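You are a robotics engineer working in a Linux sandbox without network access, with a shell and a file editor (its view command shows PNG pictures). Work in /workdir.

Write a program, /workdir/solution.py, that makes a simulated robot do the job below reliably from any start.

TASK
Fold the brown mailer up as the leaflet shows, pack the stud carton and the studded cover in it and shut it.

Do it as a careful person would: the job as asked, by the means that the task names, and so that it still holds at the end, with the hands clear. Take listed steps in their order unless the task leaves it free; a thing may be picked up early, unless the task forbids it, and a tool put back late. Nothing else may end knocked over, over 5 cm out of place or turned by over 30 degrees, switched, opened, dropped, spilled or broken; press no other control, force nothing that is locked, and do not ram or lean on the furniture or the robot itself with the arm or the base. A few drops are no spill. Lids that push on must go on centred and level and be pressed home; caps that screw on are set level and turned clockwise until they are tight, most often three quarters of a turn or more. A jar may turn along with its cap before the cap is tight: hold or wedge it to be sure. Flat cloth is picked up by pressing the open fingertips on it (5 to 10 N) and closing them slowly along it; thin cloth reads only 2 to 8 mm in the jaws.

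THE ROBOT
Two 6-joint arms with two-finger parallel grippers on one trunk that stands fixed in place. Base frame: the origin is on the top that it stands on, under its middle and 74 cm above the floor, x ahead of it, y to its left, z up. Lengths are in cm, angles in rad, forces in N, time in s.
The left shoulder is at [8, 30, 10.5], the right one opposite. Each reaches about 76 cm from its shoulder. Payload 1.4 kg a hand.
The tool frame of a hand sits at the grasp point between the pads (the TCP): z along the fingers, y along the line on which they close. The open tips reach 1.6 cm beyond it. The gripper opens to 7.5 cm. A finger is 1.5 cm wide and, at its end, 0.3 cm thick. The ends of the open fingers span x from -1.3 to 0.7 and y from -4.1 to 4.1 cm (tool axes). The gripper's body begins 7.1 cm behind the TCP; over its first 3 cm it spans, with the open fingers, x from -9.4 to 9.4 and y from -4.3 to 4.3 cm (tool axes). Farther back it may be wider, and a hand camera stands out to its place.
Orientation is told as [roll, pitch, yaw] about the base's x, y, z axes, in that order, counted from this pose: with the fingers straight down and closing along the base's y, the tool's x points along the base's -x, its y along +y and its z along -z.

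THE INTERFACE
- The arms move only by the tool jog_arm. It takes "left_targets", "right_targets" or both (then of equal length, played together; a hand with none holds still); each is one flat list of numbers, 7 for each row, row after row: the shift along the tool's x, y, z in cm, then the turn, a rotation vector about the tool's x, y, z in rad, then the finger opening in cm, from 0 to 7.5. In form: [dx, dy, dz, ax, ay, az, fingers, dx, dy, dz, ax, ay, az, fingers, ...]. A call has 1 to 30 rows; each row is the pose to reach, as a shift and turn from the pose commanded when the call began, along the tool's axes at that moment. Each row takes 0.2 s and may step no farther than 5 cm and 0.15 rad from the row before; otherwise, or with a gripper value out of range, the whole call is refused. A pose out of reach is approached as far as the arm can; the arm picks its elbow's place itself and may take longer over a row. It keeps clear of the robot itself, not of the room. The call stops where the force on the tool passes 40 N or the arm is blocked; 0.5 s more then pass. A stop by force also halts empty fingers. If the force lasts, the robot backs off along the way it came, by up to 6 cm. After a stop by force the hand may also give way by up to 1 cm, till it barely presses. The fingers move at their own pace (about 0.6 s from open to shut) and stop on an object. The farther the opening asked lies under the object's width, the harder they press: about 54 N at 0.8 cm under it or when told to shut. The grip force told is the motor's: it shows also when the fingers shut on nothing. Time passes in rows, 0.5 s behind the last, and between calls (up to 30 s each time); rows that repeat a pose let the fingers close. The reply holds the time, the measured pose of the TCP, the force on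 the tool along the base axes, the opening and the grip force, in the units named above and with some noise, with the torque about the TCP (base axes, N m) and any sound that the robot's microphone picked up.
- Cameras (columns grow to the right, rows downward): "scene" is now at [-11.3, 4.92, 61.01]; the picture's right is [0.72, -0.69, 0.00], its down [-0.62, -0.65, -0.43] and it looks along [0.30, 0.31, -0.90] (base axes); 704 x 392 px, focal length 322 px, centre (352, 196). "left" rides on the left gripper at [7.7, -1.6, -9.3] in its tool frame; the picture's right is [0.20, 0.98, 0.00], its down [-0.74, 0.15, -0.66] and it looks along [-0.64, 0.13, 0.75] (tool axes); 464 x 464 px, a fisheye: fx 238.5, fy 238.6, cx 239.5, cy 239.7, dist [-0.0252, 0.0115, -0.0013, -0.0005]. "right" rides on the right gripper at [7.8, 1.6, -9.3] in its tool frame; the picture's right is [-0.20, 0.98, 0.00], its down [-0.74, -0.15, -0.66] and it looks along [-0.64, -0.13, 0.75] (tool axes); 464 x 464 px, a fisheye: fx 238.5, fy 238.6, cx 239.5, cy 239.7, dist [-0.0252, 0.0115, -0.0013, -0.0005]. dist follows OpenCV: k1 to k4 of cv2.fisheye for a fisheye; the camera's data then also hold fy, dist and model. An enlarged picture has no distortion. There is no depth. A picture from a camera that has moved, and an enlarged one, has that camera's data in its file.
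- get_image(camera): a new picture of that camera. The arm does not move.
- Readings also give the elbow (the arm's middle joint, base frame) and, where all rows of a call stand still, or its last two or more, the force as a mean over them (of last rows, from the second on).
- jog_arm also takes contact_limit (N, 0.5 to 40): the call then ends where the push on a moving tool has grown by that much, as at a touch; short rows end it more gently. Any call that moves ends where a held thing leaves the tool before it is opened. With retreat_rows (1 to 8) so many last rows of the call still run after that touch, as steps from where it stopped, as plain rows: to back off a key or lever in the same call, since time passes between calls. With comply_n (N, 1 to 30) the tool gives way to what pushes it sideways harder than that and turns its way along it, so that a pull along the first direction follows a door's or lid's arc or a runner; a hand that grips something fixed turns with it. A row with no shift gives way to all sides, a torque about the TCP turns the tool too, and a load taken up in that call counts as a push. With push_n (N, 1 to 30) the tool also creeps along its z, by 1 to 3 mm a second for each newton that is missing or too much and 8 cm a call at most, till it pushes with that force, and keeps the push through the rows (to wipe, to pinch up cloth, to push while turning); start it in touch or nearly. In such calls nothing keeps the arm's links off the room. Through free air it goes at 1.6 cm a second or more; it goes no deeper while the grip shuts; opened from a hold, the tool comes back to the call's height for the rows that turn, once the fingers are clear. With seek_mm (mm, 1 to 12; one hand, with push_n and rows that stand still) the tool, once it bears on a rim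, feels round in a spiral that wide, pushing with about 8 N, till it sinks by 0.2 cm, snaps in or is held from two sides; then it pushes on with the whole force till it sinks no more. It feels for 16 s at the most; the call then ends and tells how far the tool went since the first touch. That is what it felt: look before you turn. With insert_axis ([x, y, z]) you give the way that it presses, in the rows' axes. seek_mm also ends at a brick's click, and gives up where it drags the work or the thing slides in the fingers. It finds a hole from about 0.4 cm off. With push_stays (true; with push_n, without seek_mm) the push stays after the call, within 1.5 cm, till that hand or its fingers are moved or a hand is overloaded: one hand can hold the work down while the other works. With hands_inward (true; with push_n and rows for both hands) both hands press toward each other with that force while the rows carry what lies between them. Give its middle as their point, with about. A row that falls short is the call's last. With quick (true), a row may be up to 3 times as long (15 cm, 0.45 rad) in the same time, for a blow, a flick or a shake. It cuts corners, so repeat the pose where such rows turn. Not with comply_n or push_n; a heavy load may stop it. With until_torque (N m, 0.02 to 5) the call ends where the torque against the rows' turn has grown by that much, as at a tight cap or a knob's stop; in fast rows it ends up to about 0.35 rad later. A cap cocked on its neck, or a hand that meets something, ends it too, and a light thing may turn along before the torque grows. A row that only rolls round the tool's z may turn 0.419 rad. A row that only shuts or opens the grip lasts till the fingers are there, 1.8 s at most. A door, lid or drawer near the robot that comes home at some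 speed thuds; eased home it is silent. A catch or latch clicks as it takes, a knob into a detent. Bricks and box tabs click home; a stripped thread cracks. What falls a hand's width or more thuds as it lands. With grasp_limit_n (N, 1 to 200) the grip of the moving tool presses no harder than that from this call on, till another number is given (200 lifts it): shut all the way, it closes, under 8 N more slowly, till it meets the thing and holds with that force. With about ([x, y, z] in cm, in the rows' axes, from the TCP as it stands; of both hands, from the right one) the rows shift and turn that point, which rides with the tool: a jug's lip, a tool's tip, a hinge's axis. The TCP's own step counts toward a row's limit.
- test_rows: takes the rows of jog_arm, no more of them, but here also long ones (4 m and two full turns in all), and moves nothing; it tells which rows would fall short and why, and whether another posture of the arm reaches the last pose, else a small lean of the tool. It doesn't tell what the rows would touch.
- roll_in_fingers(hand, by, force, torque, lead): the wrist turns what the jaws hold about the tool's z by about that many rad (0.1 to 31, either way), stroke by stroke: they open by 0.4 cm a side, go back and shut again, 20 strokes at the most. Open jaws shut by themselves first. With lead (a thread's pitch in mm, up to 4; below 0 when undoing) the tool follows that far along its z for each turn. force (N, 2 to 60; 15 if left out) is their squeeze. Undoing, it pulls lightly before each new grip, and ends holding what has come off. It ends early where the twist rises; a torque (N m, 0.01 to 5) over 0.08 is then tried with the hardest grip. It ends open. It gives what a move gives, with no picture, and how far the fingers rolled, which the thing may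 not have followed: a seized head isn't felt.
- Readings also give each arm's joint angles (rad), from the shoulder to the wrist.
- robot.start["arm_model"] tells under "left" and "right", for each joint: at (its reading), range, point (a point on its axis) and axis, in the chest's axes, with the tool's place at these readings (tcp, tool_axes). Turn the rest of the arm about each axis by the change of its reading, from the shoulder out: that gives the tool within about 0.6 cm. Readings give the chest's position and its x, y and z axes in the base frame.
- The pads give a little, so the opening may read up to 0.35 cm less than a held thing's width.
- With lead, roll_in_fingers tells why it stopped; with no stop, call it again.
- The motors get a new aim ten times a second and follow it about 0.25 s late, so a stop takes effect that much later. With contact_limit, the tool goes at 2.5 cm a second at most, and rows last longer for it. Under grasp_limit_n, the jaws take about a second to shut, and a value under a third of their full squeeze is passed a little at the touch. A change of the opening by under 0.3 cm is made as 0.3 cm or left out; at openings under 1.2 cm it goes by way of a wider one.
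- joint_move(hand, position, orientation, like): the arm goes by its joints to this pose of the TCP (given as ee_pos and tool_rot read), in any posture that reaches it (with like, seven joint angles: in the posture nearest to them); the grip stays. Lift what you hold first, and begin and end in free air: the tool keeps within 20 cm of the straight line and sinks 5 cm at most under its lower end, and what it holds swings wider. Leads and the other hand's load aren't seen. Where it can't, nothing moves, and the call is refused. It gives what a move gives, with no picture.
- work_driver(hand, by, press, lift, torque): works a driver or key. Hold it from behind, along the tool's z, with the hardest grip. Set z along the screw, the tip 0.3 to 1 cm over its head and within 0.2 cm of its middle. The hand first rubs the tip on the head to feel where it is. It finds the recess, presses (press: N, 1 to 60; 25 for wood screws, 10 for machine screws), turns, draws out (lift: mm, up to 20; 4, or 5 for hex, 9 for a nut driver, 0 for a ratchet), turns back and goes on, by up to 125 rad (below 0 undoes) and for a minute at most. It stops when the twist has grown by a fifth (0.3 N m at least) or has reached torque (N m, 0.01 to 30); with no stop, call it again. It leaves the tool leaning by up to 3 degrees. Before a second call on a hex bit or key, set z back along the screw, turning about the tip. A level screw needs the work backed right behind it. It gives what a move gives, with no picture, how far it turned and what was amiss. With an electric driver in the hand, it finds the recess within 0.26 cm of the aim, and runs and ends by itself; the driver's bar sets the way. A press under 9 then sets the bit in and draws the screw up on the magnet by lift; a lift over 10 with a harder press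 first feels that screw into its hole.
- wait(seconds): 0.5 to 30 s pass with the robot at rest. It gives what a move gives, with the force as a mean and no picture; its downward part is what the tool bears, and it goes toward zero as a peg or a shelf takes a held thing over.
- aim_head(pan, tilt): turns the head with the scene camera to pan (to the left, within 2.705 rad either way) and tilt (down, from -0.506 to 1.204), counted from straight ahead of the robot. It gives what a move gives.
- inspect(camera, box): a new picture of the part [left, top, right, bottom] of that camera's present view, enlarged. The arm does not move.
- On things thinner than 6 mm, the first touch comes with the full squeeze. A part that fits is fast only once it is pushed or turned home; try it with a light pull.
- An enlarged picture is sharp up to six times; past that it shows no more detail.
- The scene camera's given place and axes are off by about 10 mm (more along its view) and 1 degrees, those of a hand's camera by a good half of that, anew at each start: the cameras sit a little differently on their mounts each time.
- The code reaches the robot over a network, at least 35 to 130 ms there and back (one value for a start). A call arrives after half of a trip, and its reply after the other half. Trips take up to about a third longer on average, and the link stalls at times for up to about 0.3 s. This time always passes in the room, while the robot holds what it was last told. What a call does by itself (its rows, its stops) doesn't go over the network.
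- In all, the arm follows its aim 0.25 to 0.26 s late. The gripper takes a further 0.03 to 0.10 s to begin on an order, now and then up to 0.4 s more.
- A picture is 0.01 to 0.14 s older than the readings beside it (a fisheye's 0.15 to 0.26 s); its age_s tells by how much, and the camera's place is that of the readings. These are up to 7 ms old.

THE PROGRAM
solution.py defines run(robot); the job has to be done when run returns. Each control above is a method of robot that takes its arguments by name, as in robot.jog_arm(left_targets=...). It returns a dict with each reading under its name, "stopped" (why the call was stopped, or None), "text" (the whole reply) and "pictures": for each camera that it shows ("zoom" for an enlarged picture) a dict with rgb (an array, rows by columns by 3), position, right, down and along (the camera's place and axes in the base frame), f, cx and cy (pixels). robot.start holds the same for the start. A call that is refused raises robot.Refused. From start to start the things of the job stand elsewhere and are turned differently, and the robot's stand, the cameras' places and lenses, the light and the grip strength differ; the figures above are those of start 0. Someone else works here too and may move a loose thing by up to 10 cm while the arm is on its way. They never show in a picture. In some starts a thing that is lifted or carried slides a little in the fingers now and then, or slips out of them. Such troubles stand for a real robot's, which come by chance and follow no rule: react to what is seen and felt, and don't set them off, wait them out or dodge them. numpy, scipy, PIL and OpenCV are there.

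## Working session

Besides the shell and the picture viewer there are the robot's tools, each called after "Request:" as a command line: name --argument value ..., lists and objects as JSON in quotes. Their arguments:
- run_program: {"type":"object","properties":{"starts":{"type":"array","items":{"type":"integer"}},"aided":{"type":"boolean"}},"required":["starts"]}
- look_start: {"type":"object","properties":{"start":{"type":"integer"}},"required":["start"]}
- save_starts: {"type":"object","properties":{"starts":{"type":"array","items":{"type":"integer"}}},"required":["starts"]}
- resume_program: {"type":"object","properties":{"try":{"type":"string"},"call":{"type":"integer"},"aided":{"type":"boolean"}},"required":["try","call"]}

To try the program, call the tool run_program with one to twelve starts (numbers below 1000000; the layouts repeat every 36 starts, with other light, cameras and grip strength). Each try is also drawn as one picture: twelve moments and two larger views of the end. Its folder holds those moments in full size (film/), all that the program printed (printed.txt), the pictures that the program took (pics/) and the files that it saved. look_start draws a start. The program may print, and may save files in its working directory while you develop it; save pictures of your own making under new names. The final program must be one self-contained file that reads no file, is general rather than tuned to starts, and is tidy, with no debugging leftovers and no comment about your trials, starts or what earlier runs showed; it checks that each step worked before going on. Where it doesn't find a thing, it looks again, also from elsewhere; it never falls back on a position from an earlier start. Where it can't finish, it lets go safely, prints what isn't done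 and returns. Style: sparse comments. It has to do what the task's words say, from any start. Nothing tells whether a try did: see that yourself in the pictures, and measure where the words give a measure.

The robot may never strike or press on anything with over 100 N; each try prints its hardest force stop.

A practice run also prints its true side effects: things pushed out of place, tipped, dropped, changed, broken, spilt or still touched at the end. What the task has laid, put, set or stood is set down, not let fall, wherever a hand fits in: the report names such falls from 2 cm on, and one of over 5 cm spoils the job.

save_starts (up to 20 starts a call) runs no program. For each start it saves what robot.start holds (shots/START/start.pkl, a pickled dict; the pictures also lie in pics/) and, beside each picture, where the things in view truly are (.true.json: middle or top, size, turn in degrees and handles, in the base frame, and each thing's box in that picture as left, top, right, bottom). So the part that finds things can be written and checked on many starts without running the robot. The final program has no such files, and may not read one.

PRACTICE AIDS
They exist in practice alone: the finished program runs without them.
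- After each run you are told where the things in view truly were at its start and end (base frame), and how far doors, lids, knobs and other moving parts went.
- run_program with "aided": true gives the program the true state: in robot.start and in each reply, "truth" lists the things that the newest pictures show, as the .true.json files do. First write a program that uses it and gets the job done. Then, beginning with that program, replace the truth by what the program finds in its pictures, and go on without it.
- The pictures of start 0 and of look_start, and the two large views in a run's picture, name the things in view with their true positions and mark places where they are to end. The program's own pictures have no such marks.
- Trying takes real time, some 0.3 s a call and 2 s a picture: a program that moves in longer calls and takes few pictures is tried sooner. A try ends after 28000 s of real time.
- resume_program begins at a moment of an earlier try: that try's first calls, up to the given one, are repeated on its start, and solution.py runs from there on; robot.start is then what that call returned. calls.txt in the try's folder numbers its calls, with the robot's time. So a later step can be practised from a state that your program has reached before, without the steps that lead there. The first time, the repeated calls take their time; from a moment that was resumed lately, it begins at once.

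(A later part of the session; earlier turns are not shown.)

```bash
cd /workdir && cat src/40_job.py src/45_pack.py
```

```text
WORK_PLACE = vec(25.5, -2.5, 0)
FRONT_PLACE = vec(25, -2, -8)
SIDE_PLACE = vec(27, -7, -8)
LID_PLACE = vec(28, -6, 6)
SHUT_PLACE = vec(24.5, -4.5, 19)
WORK_WIDTH = 25  # the box is folded to the right of this y
BERTHS = {"carton": -3.9, "cover": 3.9}  # y in the box
SEARCH = [(0, 0, yaw) for yaw in (0, 40, -40, 80, -80)] + [(x, y, 0) for x in (-8, 8) for y in (-8, 8)]
LEANS = (-30, -15, 0, 15, 27, 38)
PACKING_LEAN = 36  # keeps the hand off the upright lid


def upright(heading, lean=0.0, toward=0.0):
    """Fingers down with the camera looking along `heading`, the wrist leaning `lean` degrees `toward` a bearing."""
    return turn(np.radians(lean) * vec(-sin(toward), cos(toward), 0)) @ rz(heading) @ DOWN


def over(place, lean, z, opening=OPEN, step=1.5):
    """The pose that grips a thing lying at this place across its width, raised by z."""
    return vec(*place[:2], z), upright(place[2], lean, place[2] + 180), opening, step


def hand_hull(p, R):
    corners = [(x, y * side, z) for x, y, z in [(0, 4.1, 0), (-4.8, 4.3, -4.2), (-9.5, 4.3, -6.8), (9.3, 3.6, -9.9)]
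               for side in (1, -1)]
    return p + np.array(corners) @ R.T


def apart(a, b):
    """How far two places of the box differ, in cm at its ends."""
    return max(norm((a - b)[:2]), abs(wrap(a[2] - b[2])) / 4)


FRONT_GRIP = vec(-6.15, 6.5, 3.4), upright(-90, 25, 90)
SIDE_GRIP = vec(-2.1, 10.5, 4.1), upright(0, 47, 180)


class Job(Rig):
    def __init__(self, robot):
        super().__init__(robot)
        self.places = []     # where the flat blank has lain
        self.sightings = []  # (view, index into places, camera pose on the blank)
        self.box = None
        self.folds = {}      # crease angles by panel
        self.grips = {}      # where each hand holds the box
        self.locked = set()  # the hands on whose side the wall is locked
        self.things = {}     # places of what is to be packed
        self.thwarted = []   # grips on things that the arm could not carry through
        self.doubted = None  # the place at which a hand camera last missed a thing
        self.unfinished = "laying the flat mailer ready"
        self.table = None    # x of its far edge, y of its left edge

    def obstacles(self):
        balls = [np.zeros((1, 4))] + [lifted(placed([(-2, 0, 0), (2, 0, 0)], at), 3.3) for at in self.things.values()]
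        if self.box is not None:
            frames = panel_frames(self.box, self.folds)
            balls += [lifted(points @ frames[name][0].T + frames[name][1], 0.2) for name, points in PANEL_POINTS.items()]
        return np.vstack(balls)

    def rest_pose(self, arm):
        return vec(26, 46 * arm.side, 13), upright(20 * arm.side), OPEN

    def note_blank(self, view):
        sighting = sight_blank(view, self.places[-1])
        if sighting:
            self.sightings.append((view, len(self.places) - 1, sighting))
        return sighting is not None

    def calibrate(self):
        """Fits the arms, the cameras and the blank's places to all sightings of the flat blank."""
        prior = np.r_[Arm.PRIOR, Arm.PRIOR, self.HEAD_PRIOR]

        def misses(x):
            self.left.fit, self.right.fit, self.head_fit = np.split(x[:42] * prior, [18, 36])
            self.places = list(x[42:].reshape(-1, 3).copy())
            out = [x[:42]]
            for view, index, (p, R, weight) in self.sightings:
                place = self.places[index]
                at, At = self.camera_pose(view)
                back = rz(-place[2])
                out.append(weight @ np.r_[back @ (at - vec(*place[:2], 0)) - p, turn_of(back @ At @ R.T)])
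            return np.concatenate(out)

        guess = np.r_[np.r_[self.left.fit, self.right.fit, self.head_fit] / prior, np.ravel(self.places)]
        self.res = misses(least_squares(misses, guess, loss="soft_l1", f_scale=2, ftol=1e-3, max_nfev=12).x)
        self.box = self.places[-1]

    def locate_blank(self):
        """Finds the flat blank with the head camera, near its last place first."""
        spots = [vec(20, 25, 0), vec(20, -25, 0), vec(30, 0, 0), vec(15, 55, 0), vec(15, -55, 0)]
        if self.box is not None:
            spots.insert(0, placed((6, 0, 0), self.box))
        views = []
        for spot in spots:
            views.append(self.aim(spot))
            score, place = find_blank(views)
            self.log("blank", score, place)
            if score > 0.8:
                self.places.append(place)
                if sum(self.note_blank(view) for view in views):
                    return self.calibrate()
                self.places.pop()
        raise Failed("the flat mailer was not found")

    def rest(self, *arms):
        self.swing({arm: self.rest_pose(arm) for arm in arms or self.arms})

    def survey(self, arm, count):
        """Looks at the flat blank with a hand camera from varied postures."""
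        random, middle = np.random.default_rng(len(self.sightings)), placed((4, 0, 0), self.box)
        for _ in range(3000):
            p = middle + random.uniform([-12, -30, 7], [16, 30, 14])
            R = upright(bearing(middle - p) + random.uniform(-50, 50), random.uniform(0, 55), random.uniform(0, 360))
            eye, sight = p + R @ [7.5, 0, -11], R @ [-0.64, 0, 0.77]
            if unit(middle - eye) @ sight < cos(30) or not 15 < norm(p - arm.base) < 42:
                continue
            q, miss = arm.solve(p, R)
            if miss > 0.05 or not 0.5 < np.abs(q - arm.q).max() < 1.8:
                continue
            swept = np.vstack([hand_hull(*arm.pose(x)) for x in np.linspace(arm.q, q, 8)])
            if swept[:, 2].min() < 4.5 or swept[:, 0].min() < 9 or norm((swept - arm.base)[:, :2]).min() < 10:
                continue
            self.swing({arm: (p, R, OPEN)})
            self.call("wait", seconds=0.5)
            self.note_blank(self.picture(arm.name))
            count -= 1
            if not count:
                break
        self.rest(arm)

    def look(self, *guesses):
        """Follows the box with the head camera. Each guess holds creases as they may be now, the likeliest first."""
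        def fit(guess, offset):
            folds = {**self.folds, **guess}
            loose = {name: 6 for name in ("front", "back", "lid", "flap") if name in folds} | dict.fromkeys(guess, 40)
            misfit, *state = fit_box(view, clear, self.box + offset, folds, loose)
            return misfit * (1.5 if any(offset) else 1) + 0.003 * guesses.index(guess), *state

        middle = placed((4, 0, 2), self.box)
        if norm(middle - self.gaze) > 12:
            self.aim(middle)
        view = self.close_up(middle, 34)
        clear = view.clear_of(np.vstack([self.left.balls(), self.right.balls(), FOOT_BALLS]))
        self.seen = view, clear
        fits, guesses = [], guesses or [{}]
        for offset in SEARCH:
            fits += [fit(guess, offset) for guess in guesses]
            misfit, place, folds = min(fits, key=lambda result: result[0])
            if misfit < 0.1:
                break
        if misfit > 0.6:
            raise Failed("the mailer is out of sight")
        self.box, self.folds = vec(*place[:2], wrap(place[2])), folds
        for arm in self.grips:
            self.note_grip(arm)
        return misfit

    def note_grip(self, arm, press=0.0):
        (p, R), mirror = arm.pose(), np.diag([1.0, arm.side, 1.0])
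        back = mirror @ rz(-self.box[2])
        self.grips[arm] = back @ (p - vec(*self.box[:2], press)), back @ R @ mirror

    def unmoved(self):
        """Looks whether the box still lies where it was."""
        before = self.box, self.folds
        self.look()
        if apart(self.box, before[0]) > 1.1:
            return False
        self.box, self.folds = before
        return True

    def measure(self, count):
        """Calibrates both arms on the flat blank."""
        self.locate_blank()
        kept = len(self.sightings)
        for arm in self.arms:
            self.survey(arm, count)
        if not self.unmoved():
            del self.sightings[kept:]
            raise Lost("the mailer was moved")
        self.calibrate()

    def clearance(self, points):
        """How far each point lies beside all that is on the table."""
        balls = self.obstacles()
        return (cdist(np.array(points)[:, :2], balls[:, :2]) - balls[:, 3]).min(1)

    def feel_edge(self, axis, near, far, lanes):
        """Finds where the table ends along x or y, by light taps in the freest of the lanes."""
        def spot(value, lane):
            return vec(value, lane, 0) if axis == 0 else vec(lane, value, 0)

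        lane = max(lanes, key=lambda lane: self.clearance([spot(v, lane) for v in np.linspace(near + 2, far, 9)]).min())
        arm = self.left if spot(near, lane)[1] > 0 else self.right

        def at(value, z, step=1.5):
            heading = bearing(spot(value, lane) - arm.base)
            return spot(value, lane) + z * UP, upright(heading, 25 * (axis == 0), heading + 180), 0, step

        self.swing({arm: at((near + far) / 2, 5)})
        while far - near > 1:
            value = (near + far) / 2
            if self.clearance([spot(value, lane)])[0] < 1:
                near = value
                continue
            self.go({arm: [at(value, 4), at(value, 1.3), at(value, -1.2, TOUCH)]})
            self.rep(arm)
            near, far = (near, value) if self.where(arm)[0][2] < -0.7 else (value, far)
            self.go({arm: [at(value, 4)]})
        self.rest(arm)
        return near - 0.5

    def feel_table(self, reach):
        """Finds the far edge, and the left one unless a thing that lies at y = reach shows it to be far off."""
        near = max(30, reach + 2.5)
        self.table = vec(self.feel_edge(0, 32, 54, range(-32, 33, 4)),
                         near if near > 42 else self.feel_edge(1, near, 44, range(22, 31, 2)))

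    def drag(self, touches, goal):
        """Slides the blank to a place, pressing lightly on it at {arm: point of the blank}."""
        def at(arm, place, by, step=1.5):
            p = placed(touches[arm], place)
            out = p - arm.base
            return p + by, upright(0.7 * bearing(out), np.interp(norm(out), (11, 19), (35, 0)), bearing(out)), 0, step

        self.swing({arm: at(arm, self.box, 5 * UP) for arm in touches})
        self.go({arm: [at(arm, self.box, 1.3 * UP), at(arm, self.box, -0.7 * UP, TOUCH)] for arm in touches})
        lead = {arm: (self.where(arm)[0][2] - 0.85) * UP for arm in touches}
        count = int(norm((goal - self.box) * [1, 1, 0.26]) / 4) + 2
        for place in [*np.linspace(self.box, goal, count)[1:], goal]:
            self.go({arm: [at(arm, place, lead[arm])] for arm in touches})
            for arm in touches:  # friction makes the soft arms trail
                short = placed(touches[arm], place) - self.where(arm)[0]
                lead[arm] = np.clip(lead[arm] + 0.8 * short * [1, 1, 0], -4, 4)
            self.log('   ', place, self.tbox(), *lead.values(), *(self.last[a.name + '_ft_force'][2] for a in touches))
        self.go({arm: [at(arm, goal, 0.3 * lead[arm]), at(arm, goal, 5 * UP)] for arm in touches})
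        self.box = 0.25 * self.box + 0.75 * goal
        self.rest(*touches)
        self.look()

    def square_blank(self, goal):
        """Brings the blank to a place between the arms, lid away. Strokes overshoot by what the fingers bend."""
        spots = [vec(x, y, 0) * side for x, y in [(9.3, 12.3), (0, 14.5), (-9.3, 12.3)] for side in (1, -1)]
        for _ in range(16):
            _, y, yaw = self.box
            swing = wrap(goal[2] - yaw - 100) + 100
            shift = (goal - self.box)[:2]
            if norm(shift) < 1.3 and abs(swing) < 5:
                return
            if norm(shift) > 5:
                shift[1] *= shift[0] < 4 or abs(swing) < 45  # first out from the leaflet's foot
                self.drag({self.left if y > 0 else self.right: (4, 0, 0)}, self.box + [*(shift + unit(shift)), 0])
                continue
            swing = np.clip(1.1 * swing + np.clip(swing, -3, 3), -100, 100)
            spot = min(spots, key=lambda p: abs(wrap(bearing(p) + yaw + 0.2 * swing - 90)))
            begin = wrap(bearing(spot) + yaw - 90)
            self.drag({arm: arm.side * spot for arm in self.arms},
                      self.box + [*(shift + 0.5 * unit(shift)), np.clip(swing, -72 - begin, 72 - begin)])
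        raise Failed("the mailer could not be laid square")

    def spot_thing(self, name, view):
        score, place = find_thing(view, name, *(((22, 20), (28, 60)) if view.camera == "scene" else (view.p, (18, 18))))
        if score > 0.45 and view.camera == "scene":
            score, place = find_thing(self.close_up(vec(*place[:2], 1), 11), name, place, (3, 3))
        self.log(name, view.camera, round(score, 2), place, self.miss(name, place))
        expected = name in self.things and norm((place - self.things[name])[:2]) < 2.5
        if score < (0.56 if expected else 0.66):
            return False
        self.things[name] = place
        return True

    def locate_thing(self, name):
        """Finds a thing, where it was last first. The left arm, which may hide it, moves between the looks."""
        searches = [[vec(18, 35, 0), vec(20, -15, 0), vec(4, 55, 0)]]
        if name in self.things:
            searches.insert(0, [self.things[name] * [1, 1, 0]])
        for spots in searches:
            for x, y, heading in [(26, 46, 20), (32, 22, -10), (14, 60, 60), (20, 42, 40), (12, 47, 70)]:
                self.swing({self.left: (vec(x, y, 13), upright(heading), OPEN)})
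                if (any(self.spot_thing(name, self.aim(spot)) for spot in spots)
                        or self.spot_thing(name, self.picture("left"))):
                    return self.rest()
        raise Failed(f"the {name} was not found")

    def margin(self, arm, pose):
        """How well a pose keeps from the arm's limits, the robot's body and the leaflet."""
        q, miss = arm.solve(*pose[:2])
        balls = arm.balls(q - arm.fit[:6], pose[2]) - [*arm.fit[6:9], 0]  # the robot guards itself by its readings
        return min(4 - 20 * miss, 1 + 10 * np.abs(q - arm.limits).min(), body_gap(balls),
                   (balls[:, 0] + 7 + 0.3 * balls[:, 2] - balls[:, 3]).min())

    def ease(self, arm, name, place, lean):
        """The least margin of a grip on a thing at this place, its yaw being the hand's heading."""
        hand = arm.balls(arm.solve(*over(place, lean, 0)[:2])[0], OPEN)[:36]
        gaps = [(cdist(hand[:, :3], footprint(other, at)) - hand[:, 3:]).min() + 1
                for other, at in self.things.items() if other != name]
        return min(gaps + [self.margin(arm, over(place, lean, z)) for z in (0, 6)])

    def grips_on(self, name, arms, leans):
        """The ways to grip a thing, the best first: margin, arm, turn against the thing's yaw, and lean."""
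        ways = [(min(3, self.ease(arm, name, self.things[name] + flip * UP, lean))
                 - 2 * self.thwarted.count((name, arm, lean)), arm, flip, lean)
                for arm in arms for flip in (0, 180) for lean in leans]
        return sorted(ways, key=lambda way: 0.01 * abs(way[3]) - min(way[0], 3 if way[1] is self.left else 0.8))

    def pick(self, arm, name, flip, lean):
        """Takes a thing after a last look from the hand, and returns where it lay."""
        place = self.things[name] + flip * UP
        self.swing({arm: over(place, lean, 6)})
        self.call("wait", seconds=0.5)
        view = self.picture(arm.name)
        score, seen = find_thing(view, name, place, (4, 4))
        self.log("hand", name, score, seen, self.miss(name, seen)); self.save(view)
        along, across, twist = (seen - place) @ rz(place[2])
        if score > 0.55 and abs(along) < 1.8 and abs(across) < 1.5 and abs(wrap(twist, 180)) < 10:
            place = place + rz(place[2]) @ vec(0.3 * along, 0.8 * across, 0.5 * wrap(twist, 180))
        elif self.doubted is None or norm(place[:2] - self.doubted) > 0.7:
            self.doubted = place[:2]
            raise Lost(f"the {name} was moved")
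        self.trace(arm, [over(place, lean, 4), over(place, lean, 2.8), over(place, lean, 0.1, step=0.6)], 1)
        self.go({arm: [self.shifted(arm, 0, 0)]}, hold=4, grasp_limit_n=25)
        self.rep(arm)
        if not self.holds(arm, name):
            raise Lost(f"the {name} is not in the jaws")
        return place

    def holds(self, arm, name):
        return arm.opening == 0 and abs(self.gap(arm) - THINGS[name][1]) < 0.7

    def haul(self, arm, name, lean, begin, end):
        """Carries a thing low over the table, on an arc round the arm's base."""
        def polar(place):
            out = place[:2] - arm.base[:2]
            return norm(out), bearing(out), wrap(place[2] - bearing(out))

        def arc(bulge):
            stations = np.linspace(polar(begin), polar(end), 8) + np.outer(sin(np.linspace(0, 180, 8)), (bulge, 0, 0))
            return [arm.base + [r * cos(angle), r * sin(angle), angle + roll] for r, angle, roll in stations]

        def safety(place):
            return min(2, self.margin(arm, over(place, lean, 2)), *(1 + 0.3 * (self.table - place[:2])))

        places = max(map(arc, (0, -3, 3, -6, 6, -9, 9)), key=lambda way: min(map(safety, way[1:-1])))
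        others = [at[:2] for other, at in self.things.items() if other != name]
        z = 3.3 if cdist(np.array(places)[:, :2], others).min() < 10 else 1.7
        self.go({arm: [over(place, lean, z, 0, 2.5) for place in places]}, loaded=True)

    def set_down(self, arm, name, place, lean, floor):
        self.trace(arm, [over(place, lean, floor + 1.2, 0), over(place, lean, floor - 0.2, 0, TOUCH)], 1, loaded=True)
        self.rep(arm)
        if not self.holds(arm, name):
            raise Lost(f"the {name} slipped out")
        self.things[name], self.thwarted = place, []

    def readiness(self, name, place, lean=PACKING_LEAN):
        """How well the left hand can take a thing from this place."""
        return max(self.ease(self.left, name, place + flip * UP, lean) for flip in (0, 180))

    def free_place(self, arm, name, lean, least_y):
        """Where this grip can leave a thing for the left hand to take: beyond least_y, or between the arms."""
        handy, then = (vec(30, least_y + 12), PACKING_LEAN) if arm is self.left else (vec(22, 3), 0)
        spots = np.mgrid[9:min(34, self.table[0] - 3):1.5, handy[1] - 9:self.table[1] - 2:1.5].reshape(2, -1).T
        present = self.things.pop(name)
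        best = 0, None
        for spot in sorted(spots, key=lambda spot: norm(spot - handy))[:200]:
            for place in (vec(*spot, yaw) for yaw in range(-180, 180, 15)):
                points = footprint(name, place)
                if points[:, 1].min() > handy[1] - 11.5 and self.clearance(points).min() > 2:
                    if (ease := self.ease(arm, name, place, lean) + 0.7) > max(1.5, best[0]):
                        best = max(best, (min(ease, max(0.1, self.readiness(name, place, then))), place), key=lambda b: b[0])
            if best[0] > 2:
                break
        self.things[name] = present
        return best[1]

    def scoot(self, name):
        """Slides a thing out of a spot too tight for a grip, with the shut fingers on its top."""
        def free(goal):
            points = np.vstack([footprint(name, goal), footprint(name, (goal + place) / 2)])
            return min(self.clearance(points).min(), foot_gaps(points).min(), norm(points).min() - 6, goal[0],
                       *(self.table - 2 - goal[:2])) > 0.2

        def touch(spot, z, step=1.5):
            return vec(*spot[:2], z), axes, 0, step

        place = self.things.pop(name)
        goals = list(filter(free, (place + rz(angle) @ (6, 0, 0) for angle in range(0, 360, 20))))
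        self.things[name] = place
        if not goals:
            raise Failed(f"there is no way to move the {name}")
        goal = max(goals, key=lambda goal: max(self.ease(arm, name, goal + flip * UP, lean)
                                               for arm in self.arms for flip in (0, 180) for lean in LEANS[::2]))
        arm, axes = max(((arm, upright(heading, 20, toward)) for arm in self.arms
                         for heading in range(0, 360, 30) for toward in range(0, 360, 60)),
                        key=lambda way: min(self.margin(way[0], (spot * [1, 1, 0], way[1], 0)) for spot in (place, goal)))
        self.log("scoot", name, arm.name, place, goal)
        self.swing({arm: touch(place, 6)})
        self.go({arm: [touch(place, 2.8), touch(place, 0.5, TOUCH)]})
        z = max(self.where(arm)[0][2] - 0.7, 0.5)
        self.trace(arm, [touch(spot, z, 0.6) for spot in np.linspace(place, goal, 4)[1:]], vec(1.5, 1.5, 0))
        self.go({arm: [touch(goal, 6)]})
        self.things[name] = goal
        self.rest(arm)

    def shift(self, name, least_y):
        """Moves a thing toward the left side, as far as one hand can."""
        for margin, arm, flip, lean in self.grips_on(name, self.arms, LEANS)[:8]:
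            goal = self.free_place(arm, name, lean, least_y) if margin > 0.3 else None
            if goal is not None:
                self.log("park", name, arm.name, margin, flip, lean, goal)
                return self.transfer(arm, name, flip, lean, goal)
        self.scoot(name)

    def park(self, name):
        """Gets a thing out of the area where the box is folded."""
        for _ in range(8):
            if footprint(name, self.things[name])[:, 1].min() > WORK_WIDTH:
                return
            self.shift(name, WORK_WIDTH)
            self.locate_thing(name)
        raise Failed(f"the {name} could not be moved aside")

    def transfer(self, arm, name, flip, lean, goal, gate=None):
        """Moves a thing to the goal, from the gate on over the box's wall. Ends at rest, whatever came of it."""
        def over_box():
            return gate is not None and norm((arm.pose()[0] - self.box)[:2]) < 17

        try:
            self.haul(arm, name, lean, self.pick(arm, name, flip, lean), goal if gate is None else gate)
            if gate is not None:
                self.go({arm: [over(gate, lean, 8, 0, 2.5), over(goal, lean, 8, 0, 2.5)]}, loaded=True)
            self.set_down(arm, name, goal, lean, 0 if gate is None else THICK)
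        except Failed as failure:
            self.log("LOST", failure)
            if not isinstance(failure, Lost):
                self.thwarted.append((name, arm, lean))
            if self.holds(arm, name):
                if over_box():
                    self.go({arm: [self.raised(arm, 8), over(gate, lean, 8, 0)]})
                self.go({arm: [self.raised(arm, 1.2), (*self.raised(arm, 0), TOUCH)]})
        self.go({arm: [self.shifted(arm, 0, max(self.gap(arm), THINGS[name][1] + 1.2))]}, hold=2)
        with suppress(Failed):
            self.go({arm: [self.raised(arm, 9 if over_box() else 6)]}, grasp_limit_n=200)
            if over_box():
                self.go({arm: [over(gate, lean, 9, arm.opening, 2.5)]})
        self.rest(arm)

    def packed(self, name):
        corners = (footprint(name, self.things[name]) - self.box) @ rz(self.box[2])
        return np.all(np.abs(corners[:, :2]) < (5.7, 9.2))

    def pack(self, name):
        for _ in range(8):
            self.lay(self.right, vec(28, -4, 0), 4)
            self.locate_thing(name)
            if self.packed(name):
                return
            margin, _, flip, _ = self.grips_on(name, [self.left], [PACKING_LEAN])[0]
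            if margin < 1 and norm((self.things[name] - self.box)[:2]) > 12:
                self.shift(name, 14)
                continue
            goal, gate = (placed((0.3, side, 0), self.box) + self.box[2] * UP for side in (BERTHS[name], 18.5))
            self.transfer(self.left, name, flip, PACKING_LEAN, goal, gate)
        raise Failed(f"the {name} could not be packed")
```

```bash
cd /workdir && grep -v MOVED runs/098_start172/log.txt | sed -n '/laying the mailer square/,$p' | cut -c1-170 | head -70
```

```text
[115] MARK begin laying the mailer square t=196 box [ 24.7 -32.  168. ]  
[118]     [ 24.74 -28.31 168.67] [ 24.4 -30.  169. ] [ 0.32  0.72 -0.38] 2.6
[119]     [ 24.85 -24.48 168.67] [ 24.3 -27.1 170. ] [ 0.58  1.02 -0.38] 3.0
[120]     [ 24.96 -20.65 168.67] [ 24.2 -24.8 171. ] [ 0.93  1.76 -0.38] 8.4
[121]     [ 25.08 -16.82 168.67] [ 24.6 -21.5 172. ] [ 0.96  1.89 -0.38] 5.2
[122]     [ 25.19 -12.99 168.67] [ 25.  -18.5 173. ] [ 0.68  1.7  -0.38] 5.4
[123]     [ 25.3   -9.16 168.67] [ 25.1 -16.  174. ] [ 0.53  1.56 -0.38] 3.8
[124]     [ 25.42  -5.33 168.67] [ 25.3 -13.7 176. ] [ 0.47  1.43 -0.38] 4.5
[125]     [ 25.53  -1.5  168.67] [ 25.5 -10.9 178. ] [ 0.46  1.32 -0.38] 3.5
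[126]     [ 25.53  -1.5  168.67] [ 25.5 -10.8 178. ] [ 0.42  1.14 -0.38] 4.2
[131] LOOK 0.039 err [ 0.02 -0.16  0.18] moved [ 0.22 -1.8   9.51]  0.2s
[134]     [ 25.52  -7.81 178.18] [ 25.4  -9.9 178. ] [ 0.15  1.6  -0.53] 4.5
[135]     [ 25.51  -4.65 178.18] [ 25.4  -6.6 179. ] [ 0.31  1.89 -0.53] 5.3
[136]     [ 25.5   -1.5  178.18] [  25.5   -4.3 -180. ] [ 0.25  2.09 -0.53] 2.9
[137]     [ 25.5   -1.5  178.18] [  25.5   -3.9 -180. ] [ 0.17  1.93 -0.53] 3.3
[140] LOOK 0.042 err [-0.14 -0.12  0.29] moved [  -0.04   -0.16 -357.89]  0.3s
[144]     [  25.47   -3.74 -165.42] [  25.7   -4.1 -175. ] [-1.62  1.08 -0.88] [ 1.29 -0.52 -0.49] 6.6 7.0
[145]     [  25.48   -3.45 -151.14] [  26.   -4. -159.] [-2.52  1.58 -0.88] [ 1.53 -0.45 -0.49] 7.1 3.6
[146]     [  25.48   -3.16 -136.85] [  26.    -3.8 -145. ] [-3.07  1.85 -0.88] [ 1.35 -0.22 -0.49] 7.4 2.5
[147]     [  25.49   -2.87 -122.57] [  25.8   -3.5 -133. ] [-3.33  1.97 -0.88] [ 1.42 -0.02 -0.49] 7.8 3.2
[148]     [  25.5    -2.58 -108.28] [  25.6   -3.2 -122. ] [-3.52  1.93 -0.88] [ 1.26  0.06 -0.49] 10.1 2.4
[149]     [ 25.51  -2.29 -93.99] [  25.    -2.8 -112. ] [-3.39  1.32 -0.88] [ 0.9   0.15 -0.49] 12.5 1.5
[150]     [ 25.51  -2.   -79.71] [  24.2   -2.1 -104. ] [-2.81 -0.49 -0.88] [ 0.75  0.16 -0.49] 9.7 2.0
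[151]     [ 25.51  -2.   -79.71] [  24.2   -2.1 -104. ] [-2.18 -2.26 -0.88] [ 0.63  0.12 -0.49] 10.4 2.0
[155] LOOK 0.034 err [-0.1  -0.17  0.26] moved [-1.5   0.14  1.97]  0.3s
[159]     [ 24.29  -2.39 -88.46] [ 24.4  -2.1 -96. ] [-0.63  0.75 -0.86] [ 0.58 -1.11 -0.49] 3.6 7.0
[160]     [ 24.57  -2.42 -74.17] [ 25.1  -2.6 -80. ] [-1.02  0.88 -0.86] [ 0.46 -1.19 -0.49] 5.6 6.3
[161]     [ 24.86  -2.44 -59.88] [ 25.1  -2.7 -69. ] [-1.34  0.93 -0.86] [ 0.87 -0.83 -0.49] 5.3 4.5
[162]     [ 25.14  -2.47 -45.6 ] [ 25.3  -2.6 -58. ] [-1.95  0.97 -0.86] [ 1.57 -0.1  -0.49] 8.0 5.1
[163]     [ 25.43  -2.49 -31.31] [ 26.5  -2.1 -47. ] [-2.37  0.79 -0.86] [ 1.8   0.39 -0.49] 7.2 1.3
[164]     [ 25.71  -2.52 -17.03] [ 33.9  -0.4 -53. ] [-2.76  0.61 -0.86] [ 0.95  0.15 -0.49] 5.6 -0.2
[165]     [26.   -2.54 -2.74] [ 37.5   1.  -55. ] [-2.43  0.5  -0.86] [ 0.64 -0.05 -0.49] 6.4 -0.2
[166]     [26.   -2.54 -2.74] [ 37.5   1.  -55. ] [-2.12  0.41 -0.86] [ 0.28 -0.16 -0.49] 4.2 3.8
   [168] TXT ['heard: thud']
[170] FAILED 
    self.look()
    ~~~~~~~~~^^
  File "/workdir/dev/h.py", line 50, in look
    b0,f0=s.box.copy(),dict(s.folds); t=time.process_time(); m=super().look(*g); v,c=s.__dict__.pop('seen')
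                                                               ~~~~~~~~~~~~^^^^
  File "/workdir/dev/sol.py", line 817, in look
    raise Failed("the mailer is out of sight")
sol.Failed: the mailer is out of sight

kdir/dev/sol.py", line 1524, in persist
    if not any(self.attempt(step, subject, creases or {}, slack) for _ in range(4)):
           ~~~^^^^^^^^^^^^^^^^^^^^^^^^^^^^^^^^^^^^^^^^^^^^^^^^^^^^^^^^^^^^^^^^^^^^^
  File "/workdir/dev/sol.py", line 1524, in <genexpr>
    if not any(self.attempt(step, subject, creases or {}, slack) for _ in range(4)):
               ~~~~~~~~~~~~^^^^^^^^^^^^^^^^^^^^^^^^^^^^^^^^^^^^^
  File "/workdir/dev/sol.py", line 1537, in attempt
    self.look(*reversed(guesses))
    ~~~~~~~~~^^^^^^^^^^^^^^^^^^^^
  File "/workdir/dev/h.py", line 50, in look
    b0,f0=s.box.copy(),dict(s.folds); t=time.process_time(); m=super().look(*g); v,c=s.__dict__.pop('seen')
                                                               ~~~~~~~~~~~~^^^^
  File "/workdir/dev/sol.py", line 817, in look
    raise Failed("the mailer is out of sight")
sol.Failed: the mailer is out of sight
```

```bash
cd /workdir && grep -v MOVED runs/098_start125/log.txt | cut -c1-250 | head -42
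```

```text
[4] blank 1.0595073302586875 [ 33. -28. 186.]
[4] MARK begin measuring the arms t=6 box [  34.4  -29.3 -172. ]  
[6] blank 1.0046864291619464 [ 36. -29. 186.]
[39] LOOK 0.079 err [ 0.61  0.01 -1.1 ] moved [  -0.11   -0.4  -360.47]  0.3s
[40] LOOK 0.063 err [ 0.13 -0.23 -1.16] moved [  -0.18   -0.36 -360.93]  0.3s
[40] MARK begin finding the carton t=65 box [  34.4  -29.3 -172. ]  
[43] carton scene 0.95 [ 30.94  11.9  131.  ] err -0.2 0.3 0
[47] LOOK 0.068 err [ 0.25 -0.17 -0.96] moved [0.13 0.06 0.2 ]  0.4s
[47] MARK begin finding the cover t=73 box [  34.4  -29.3 -172. ]  
[50] cover scene 0.87 [26.66 24.46 30.  ] err -0.2 0.4 -1
[53] LOOK 0.068 err [ 0.16 -0.21 -1.04] moved [-0.09 -0.04 -0.08]  0.4s
[53] MARK begin feeling for the table's edges t=82 box [  34.4  -29.3 -172. ]  
     r p [42.97 -0.03  0.33] dp [-0.02 -0.03  1.53] dR [ 0.3 -0.3 -0.1] F [1.5, -0.4, 11.2] op 0.0
     r p [48.64 -0.2   0.38] dp [ 0.14 -0.2   1.58] dR [ 0.1 -0.5 -0.5] F [1.6, 2.8, 9.7] op 0.0
     r p [51.41 -0.2  -1.16] dp [ 0.16 -0.2   0.04] dR [-0.1 -0.4 -0.5] F [-5.7, -4.1, 0.0] op 0.0
     r p [50.03 -0.08 -0.99] dp [ 0.15 -0.08  0.21] dR [-0.1 -0.5 -0.4] F [0.9, -0.2, 0.5] op 0.0
     r p [49.58  0.06 -0.79] dp [0.39 0.06 0.41] dR [ 0.1 -0.8 -0.5] F [0.5, -0.1, 3.3] op 0.0
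   [67] TIGHT arms 50.9 trunk 23.1 own 0.8
     l p [22.01 36.9  -1.24] dp [ 0.01 -0.1  -0.04] dR [0.1 0.  0.2] F [-0.1, 0.4, 1.4] op 0.0
   [68] TIGHT arms 50.9 trunk 23.1 own 1.1
   [69] TIGHT arms 51.0 trunk 22.8 own -0.3
   [69] TXT ["left hand out of reach, approached as far as the arm can: row 5 (row 5: the arm would meet the robot's body; short by 0.4 cm and 0.0 rad)"]
   [70] TXT ["left hand out of reach, approached as far as the arm can: row 1 (row 1: the arm would meet the robot's body; short by 1.2 cm and 0.017 rad)"]
[70] FAILED  in rows.items()}, hold, **options)
    ~~~~~~~~~^^^^^^^^^^^^^^^^^^^^^^^^^^^^^^^^^^^^^^^^^^^^^^^^^^^^^^^^^^
  File "/workdir/dev/h.py", line 65, in play
    return super().play(rows,*a,**k)
           ~~~~~~~~~~~~^^^^^^^^^^^^^
  File "/workdir/dev/sol.py", line 260, in play
    raise Failed(f"a move ended early ({reply['stopped'] or 'out of reach'})")
sol.Failed: a move ended early (out of reach)

   [71] TIGHT arms 51.3 trunk 22.8 own 0.7
[73] LOOK 0.067 err [ 0.17 -0.25 -1.26] moved [ 0.01 -0.04 -0.22]  0.4s
[73] MARK begin feeling for the table's edges t=125 box [  34.4  -29.3 -172. ]  
     r p [43.04 -0.18  0.3 ] dp [ 0.04 -0.18  1.5 ] dR [-0.2 -0.3 -0.2] F [0.7, 1.1, 10.7] op 0.0
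     r p [48.81 -0.39  0.37] dp [ 0.31 -0.39  1.57] dR [-0.4 -0.6 -0.5] F [2.1, 3.8, 9.4] op 0.0
     r p [51.48 -0.49 -0.99] dp [ 0.23 -0.49  0.21] dR [-0.5 -0.5 -0.6] F [-1.1, 0.4, 2.2] op 0.0
     r p [50.03 -0.35 -1.22] dp [ 0.15 -0.35 -0.02] dR [-0.6 -0.3 -0.4] F [5.0, 2.6, 1.2] op 0.0
     r p [49.55 -0.14 -0.73] dp [ 0.36 -0.14  0.47] dR [-0.2 -1.1 -0.4] F [-1.8, -2.0, 1.2] op 0.0
   [87] TIGHT arms 51.0 trunk 23.1 own 0.8
     l p [21.96 37.04 -1.15] dp [-0.04  0.05  0.05] dR [-0.1  0.1  0.5] F [0.4, 1.2, 2.0] op 0.0
```

View /workdir/runs/098_start172/film.png

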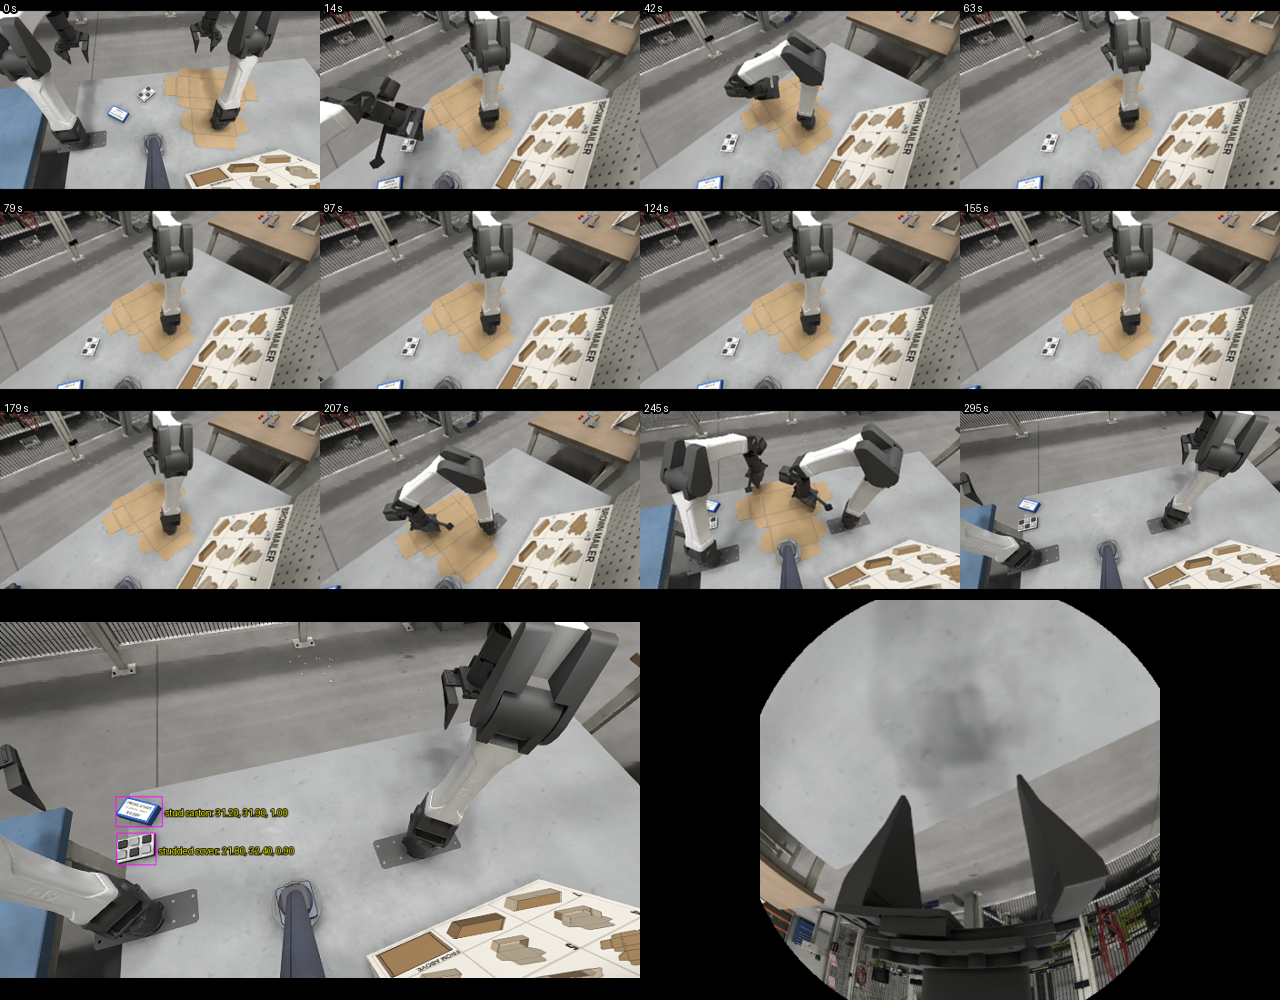

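```bash
cd /workdir && cat src/48_hold.py src/50_fold.py
```

```text
    def on(self, arm, point, axes, opening=0.0, step=1.5, finger=0):
        """A pose told for the left hand in the box's frame, mirrored for the right hand.

        With `finger` (1 or -1) the point is the tip of the finger on that side of the tool's y.
        """
        mirror, spin = np.diag([1.0, arm.side, 1.0]), rz(self.box[2])
        middle = vec(*point) - finger * opening / 2 * axes[:, 1]
        return placed(mirror @ middle, self.box), spin @ mirror @ axes @ mirror, opening, step

    def holding(self, arm, opening=0.0, by=(0, 0, 0), roll=0.0, pitch=0.0, step=1.0):
        """The pose of a hand that holds the box, shifted `by`.

        `roll` lifts the box's other end; `pitch` turns the front wall inward about its crease.
        """
        (point, axes), tilt, pivot = self.grips[arm], rx(-roll) @ ry(pitch), vec(-6.15, 10.8, 0)
        return self.on(arm, pivot + tilt @ (point - pivot) + by, tilt @ axes, opening, step)

    def check_grip(self, *arms):
        if not all(0.1 < self.gap(arm) < 1.5 for arm in arms):
            raise Lost("the card is not in the jaws")

    def approach(self, goals):
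        """Swings up to the box and makes sure that it is still there."""
        self.swing(goals)
        self.check_grip(*self.grips)
        if not self.grips and not self.unmoved():
            raise Lost("the box was moved")

    def leave(self, arm, by):
        self.go({arm: [self.shifted(arm, rz(self.box[2]) @ (vec(*by) * [1, arm.side, 1]))]}, step=2.5)
        self.rest(arm)

    def wall_grip(self, arm):
        """The poses by which an arm takes its rolled side wall, or else the front wall."""
        point, axes = SIDE_GRIP if arm in self.locked else FRONT_GRIP
        above = point + (-0.8, -6 * axes[1, 2], 6)
        return self.on(arm, above, axes, 5), self.on(arm, point, axes, 5), self.on(arm, point, axes, 0, 0.4)

    def take(self, arm):
        above, *way = self.wall_grip(arm)
        self.approach({arm: above})
        self.go({arm: way}, hold=2)
        self.tip(arm, 0, "held")
        self.check_grip(arm)
        self.note_grip(arm, press=0.3)
        self.folds["front"] = 90

    def let_go(self, arm):
        self.go({arm: [self.holding(arm, 4), self.holding(arm, 4, (-1, 1, 6.5), step=2)]})
        del self.grips[arm]
        self.rest(arm)

    def carry(self, arm, goal):
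        for _ in range(3):
            way = []
            for self.box in np.linspace(self.box, goal, 4)[1:]:
                way.append(self.holding(arm))
            self.go({arm: way})
            self.check_grip(arm)
            self.look()
            if apart(self.box, goal) < 1.5:
                return
        raise Lost("the box does not follow the hand")

    def bring(self, arm, goal):
        """Carries the box to a place, where this arm alone keeps hold of it."""
        def reach(a):
            return min(self.margin(a, pose) for pose in self.wall_grip(a))

        other = self.other(arm)
        if other in self.grips:
            self.let_go(other)
            self.look()
        if arm not in self.grips:
            if reach(arm) < min(0, reach(other)):
                self.lay(other, vec(27, 0, 0), 0)
            self.take(arm)
        self.carry(arm, goal)

    def lay(self, arm, goal, within):
        """Leaves the box near a place, with both hands off it."""
        if apart(self.box, goal) > within:
            self.bring(arm, goal)
        for holder in list(self.grips):
            self.let_go(holder)
        self.look()

    def clasp(self, arm, name, point, heading, folds, opening=0.0, step=1.0, flip=1):
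        """The pose with the jaws on both faces of a panel, one pad against its outer face."""
        R, t = panel_frames((0, 0, 0), folds)[name]
        along = vec(cos(heading), sin(heading), 0)
        axes = R @ np.c_[flip * np.cross(UP, along), flip * UP, along]
        return self.on(arm, R @ vec(*point, THICK / 2) + t, axes, opening, step, -flip)

    def raise_front(self, hand):
        """Tips the blank over the table's edge to get hold of the front wall, and stands that wall up."""
        def wall(angle, opening=0.0, shift=(0, 0, 0), step=1.0):
            p, *rest = self.clasp(hand, "front", (-8.6, 6.5), -30, {"front": angle}, opening, step)
            return p + rz(self.box[2]) @ shift, *rest

        def flap(z, step=2.5):
            return self.on(helper, (27, 1, z), upright(50, 45, 145), 0, step)

        helper = self.other(hand)
        self.square_blank(vec(*between(self.table[0], {34: (25.2, 0.7, 12), 42: (29.7, -1, 3), 48: (33, -1, 0)})))
        dip = np.interp(self.table[0] - self.box[0], (9, 18), (4, 2.8)) * (1 - self.folds.get("front", 0) / 45)
        self.mark("square")
        self.approach({helper: flap(4), hand: wall(66, OPEN, (-5.9, 0, 1.6))})
        self.go({hand: [wall(66, OPEN, (-5.9, 0, -1.55))], helper: [flap(1)]})
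        self.go({helper: [flap(-dip, 0.3)]})
        self.show("tipped")
        self.go({hand: [wall(50, OPEN, (-1.7, 0, -1.1), 0.6), wall(42, OPEN, (-0.7, 0, -1), 0.5)]})
        self.tip(hand, -1, "in")
        self.go({hand: [wall(42, 3, (-0.7, 0, -1), 0.5), wall(42, 1.8, (-0.7, 0, -0.7), 0.5)]}, hold=1)
        self.go({hand: [wall(42, 0, (-0.7, 0, 0), 0.5)], helper: [flap(0, 0.6), flap(5)]}, hold=2)
        self.tip(hand, 0, "gripped")
        self.check_grip(hand)
        self.rest(helper)
        way = [wall(angle) for angle in (55, 70, 85)]
        self.box = FRONT_PLACE
        self.go({hand: way + [wall(angle) for angle in (100, 115, 130, 140)]})
        self.call("wait", seconds=6)
        self.tip(hand, 0, "over")
        self.go({hand: [wall(120), wall(100), wall(80, shift=(0, 0, -1))]})
        self.note_grip(hand)
        self.folds["front"] = 70
        self.let_go(hand)

    def crease_front(self, hand):
        """Bends the front wall far over, so that it springs back upright."""
        self.bring(hand, FRONT_PLACE)
        self.box = FRONT_PLACE
        self.go({hand: [self.holding(hand, by=0.2 * UP, pitch=pitch) for pitch in (15, 30, 45, 58)]})
        self.call("wait", seconds=6)
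        self.tip(hand, 0, "over")
        self.go({hand: [self.holding(hand, pitch=pitch) for pitch in (35, 15, 0)]})
        self.check_grip(hand)

    def raise_back(self, hand):
        """Lifts one side of the blank to get hold of a back ear, and creases the back wall by that ear."""
        def wall(angle, bend, z, opening=0.0, out=0.0, step=1.0):
            p, *rest = self.clasp(hand, ear, (9.3, 14.2), -114, {"back": angle, ear: bend}, opening, step, flip=-1)
            return p + rz(self.box[2]) @ vec(0.4 * out, out, z), *rest

        ear, holder = ("back ear", 1), self.other(hand)
        self.bring(holder, vec(27, -9.5, 8))
        self.approach({hand: wall(0, 42, 2, opening=6, out=7)})
        self.go({holder: [self.holding(holder, by=0.6 * UP, roll=9, step=0.3)], hand: [wall(0, 38, -1.2, opening=6, out=7)]})
        self.tip(hand, 1, "lifted")
        self.go({hand: [wall(0, 38, -1.2, opening=6, step=0.6)]})
        self.tip(hand, 1, "forked")
        self.go({holder: [self.holding(holder, step=0.3)], hand: [wall(0, 38, 0, opening=4, step=0.3)]})
        self.go({hand: [wall(0, 38, 0.3, step=0.3)]}, hold=3)
        self.tip(hand, 0, "gripped")
        self.check_grip(hand, holder)
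        self.go({hand: [wall(35, 30, 1.5)]})
        self.show("35")
        self.folds["back"] = 35
        self.let_go(holder)
        for key in [(65, 22, 2.3), (90, 0, 2.6), (115, -24, 1.6), (132, -24, 0.5), (148, -22, 0.3)]:
            self.go({hand: [wall(*key)]})
            self.tip(hand, 0, key)
            self.check_grip(hand)
        self.call("wait", seconds=6)
        self.go({hand: [wall(130, -24, 0.3), wall(112, -24, 0.5), wall(98, -22, 0.8)]})
        self.go({hand: [self.shifted(hand, 0, 4)]})
        self.folds["back"] = 82
        self.leave(hand, (2, 4, 4))

    def fold_ears(self, hand):
        sweeps = {("back ear", 8.6): {-35: (45, 37, 84), 60: (48, 40, 82), 145: (53, 47, 100)},
                  ("front ear", -8.6): {-35: (-7, 35, 142), 60: (11, 38, 140), 145: (20, 38, 112)}}
        self.bring(self.other(hand), vec(27, -7, -8) if hand is self.left else vec(28.5, 2, 15))
        for (kind, x), postures in sweeps.items():
            def at(angle, up=0.0, step=1.0):
                R, t = panel_frames((0, 0, 0), {**self.folds, (kind, 1): angle})[kind, 1]
                return self.on(hand, R @ vec(x, 14.7, -0.5) + t + up * vec(0, 0.7, 1),
                               upright(*between(angle, postures)), 0, step)

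            self.approach({hand: at(-35, 4)})
            dev_short = self.trace(hand, [at(angle) for angle in (-35, 0, 25, 45, 65, 85)], 1.2)
            self.tip(hand, 0, f"{kind} mid {norm(dev_short):.1f}")
            self.go({hand: [at(angle) for angle in (110, 125, 140, 155)]})
            self.call("wait", seconds=5)
            self.tip(hand, 0, kind)
            self.go({hand: [at(110), at(85), at(60, 1), at(60, 5, 2)]})
            self.check_grip(*self.grips)
            self.folds[kind, hand.side] = 76
        self.rest(hand)

    def beside(self, hand, y, z, lean, opening=0.0, step=1.0):
        """The pose with the outer fingertip at this height beside the box, the jaws across the side wall."""
        return self.on(hand, (-0.8, y, z), rx(-lean) @ ry(-np.interp(y, (11, 21), (36, 12))) @ DOWN, opening, step, 1)

    def raise_side(self, hand):
        """Tilts the box to get a finger under a side wall, and stands that wall up."""
        holder, at = self.other(hand), partial(self.beside, hand)
        self.bring(holder, SIDE_PLACE * [1, hand.side, hand.side])
        self.approach({hand: at(26, 3.5, 48)})
        self.go({holder: [self.holding(holder, roll=11, step=0.3)]})
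        self.go({hand: [at(24.5, 1.2, 48), at(21.2, 1.2, 48)]})
        self.go({hand: [at(19.8, 4.4, 48)], holder: [self.holding(holder, pitch=-8, step=0.3)]})
        self.tip(hand, 1, "under")
        self.check_grip(holder)
        self.go({hand: [at(19.3, 5, 50, 3.3)]})
        self.trace(hand, [at(17.3, 4.7, 52, 6), at(14, 4.9, 52, 6), at(11.3, 4.6, 52, 6)], 1)
        self.tip(hand, 1, "up")
        self.call("wait", seconds=3)
        self.go({hand: [at(23, 5, 52, 6)], holder: [self.holding(holder)]})
        self.folds.update({("outer", hand.side): 50, ("top", hand.side): 25})
        self.rest(hand)

    def back_ear(self, hand, back, bend=93, opening=0.0, up=0.0, step=1.0):
        """The pose that holds a back ear from above, with the back wall and the ear at these angles."""
        R, t = panel_frames((0, 0, 0), {"back": back, ("back ear", 1): bend})["back ear", 1]
        axes = ry(90 - back) @ rz(bend - 90) @ upright(0, 50, 180)
        return self.on(hand, R @ vec(9 + up, 13.6 + 0.3 * up, THICK / 2) + t, axes, opening, step)

    def right_back(self, hand):
        """Changes over to a back ear and holds the sagging back wall upright by it, for the side wall to close."""
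        self.let_go(hand)
        self.look({("outer", -hand.side): 90, ("top", -hand.side): 50, ("inner", -hand.side): 20})
        ear = partial(self.back_ear, hand, self.folds["back"])
        self.swing({hand: ear(80, 4, 7)})
        self.go({hand: [ear(80, 4), ear(80, step=0.4)]}, hold=2)
        self.check_grip(hand)
        self.go({hand: [ear(), self.back_ear(hand, 86)]})
        self.tip(hand, 0, "ear")
        self.note_grip(hand)

    def roll_side(self, hand):
        """One finger holds the outer wall upright, the other rolls the inner wall over, and both press it home."""
        helper, at = self.other(hand), partial(self.beside, hand)
        self.bring(helper, SIDE_PLACE * [1, hand.side, hand.side])
        self.approach({hand: at(24, 3.3, 52, 3.3)})
        self.clicks = 0
        self.trace(hand, [at(18.5, 3.3, 52, 3.3), at(14.5, 4.1, 52, 6), at(12.5, 4.6, 52, 6), at(11.3, 4.6, 52, 6)], 1)
        self.tip(hand, 1, "up")
        self.go({hand: [at(11, 4.5, 33, 5.7, 0.5)]})
        self.tip(hand, 1, "caged")
        if not self.locked:
            self.right_back(helper)
        self.go({hand: [at(11.1, 4.5, 14, 5.6, 0.5), at(11.1, 3.3, 4, 4.7, 0.5)]})
        self.tip(hand, 1, "backed")
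        if not self.locked:
            self.go({helper: [self.back_ear(helper, 89.5)]})
        for _ in range(4):  # a fresh crease jams the tabs on the floor
            self.go({hand: [at(11.1, 2.2, 0, 3.5, 0.3)]})
            self.call("wait", seconds=4)
            self.tip(hand, 1, "low")
            self.go({hand: [at(11.1, 1.4, 0, 2.3, 0.3), at(10.5, 1.5, 0, 0, 0.3)]}, hold=4)
            self.call("wait", seconds=3)
            self.tip(hand, 1, "squeezed")
            if self.gap(hand) < 1.15:
                break
            self.go({hand: [at(11.1, 2.2, 0, 3.5, 0.5), at(11.1, 3.3, 4, 5.6, 0.5)]})
        if not 0.6 < self.gap(hand) < 1.3:
            raise Lost("the inner wall was not caught")
        self.grips[hand] = vec(-0.8, 10.5, 3.8), upright(0, 36, 180)
        self.seat_tabs(hand)
        self.locked.add(hand)
        self.folds.update({(kind, hand.side): 90 for kind in ("outer", "top", "inner", "front ear", "back ear")}, back=89)
        self.go({hand: [self.holding(hand)]}, hold=2)
        self.let_go(helper)

    def seat_tabs(self, hand):
        """Slides the lightly shut jaws down the doubled wall till its tabs click into the floor."""
        helper, light = self.other(hand), 0.8
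        for back in (89.5, 89.5, 87, 87, 84, 92, 95, 89.5, 89.5):
            self.go({hand: [self.shifted(hand, 0, 1.3), self.holding(hand, 1.3, step=0.5)]}, hold=1)
            if self.clicks:
                return
            if not self.locked:
                self.go({helper: [self.back_ear(helper, back)]})
            self.go({hand: [self.holding(hand, light)]}, hold=3)
            squeeze = self.last[hand.name + "_finger_force"]
            self.tip(hand, 0, f"light {light:.2f} {squeeze}")
            self.go({hand: [self.holding(hand, light, (-0.7, 0.3, -4.2), step=0.25)]}, hold=2)
            self.tip(hand, 0, f"slid {self.clicks}")
            self.go({hand: [self.holding(hand, light, -2.2 * UP)]})
            light += np.clip((squeeze - 9) / 100, -0.1, 0.1)
        if not self.clicks:
            raise Failed("the tabs did not click home")
```

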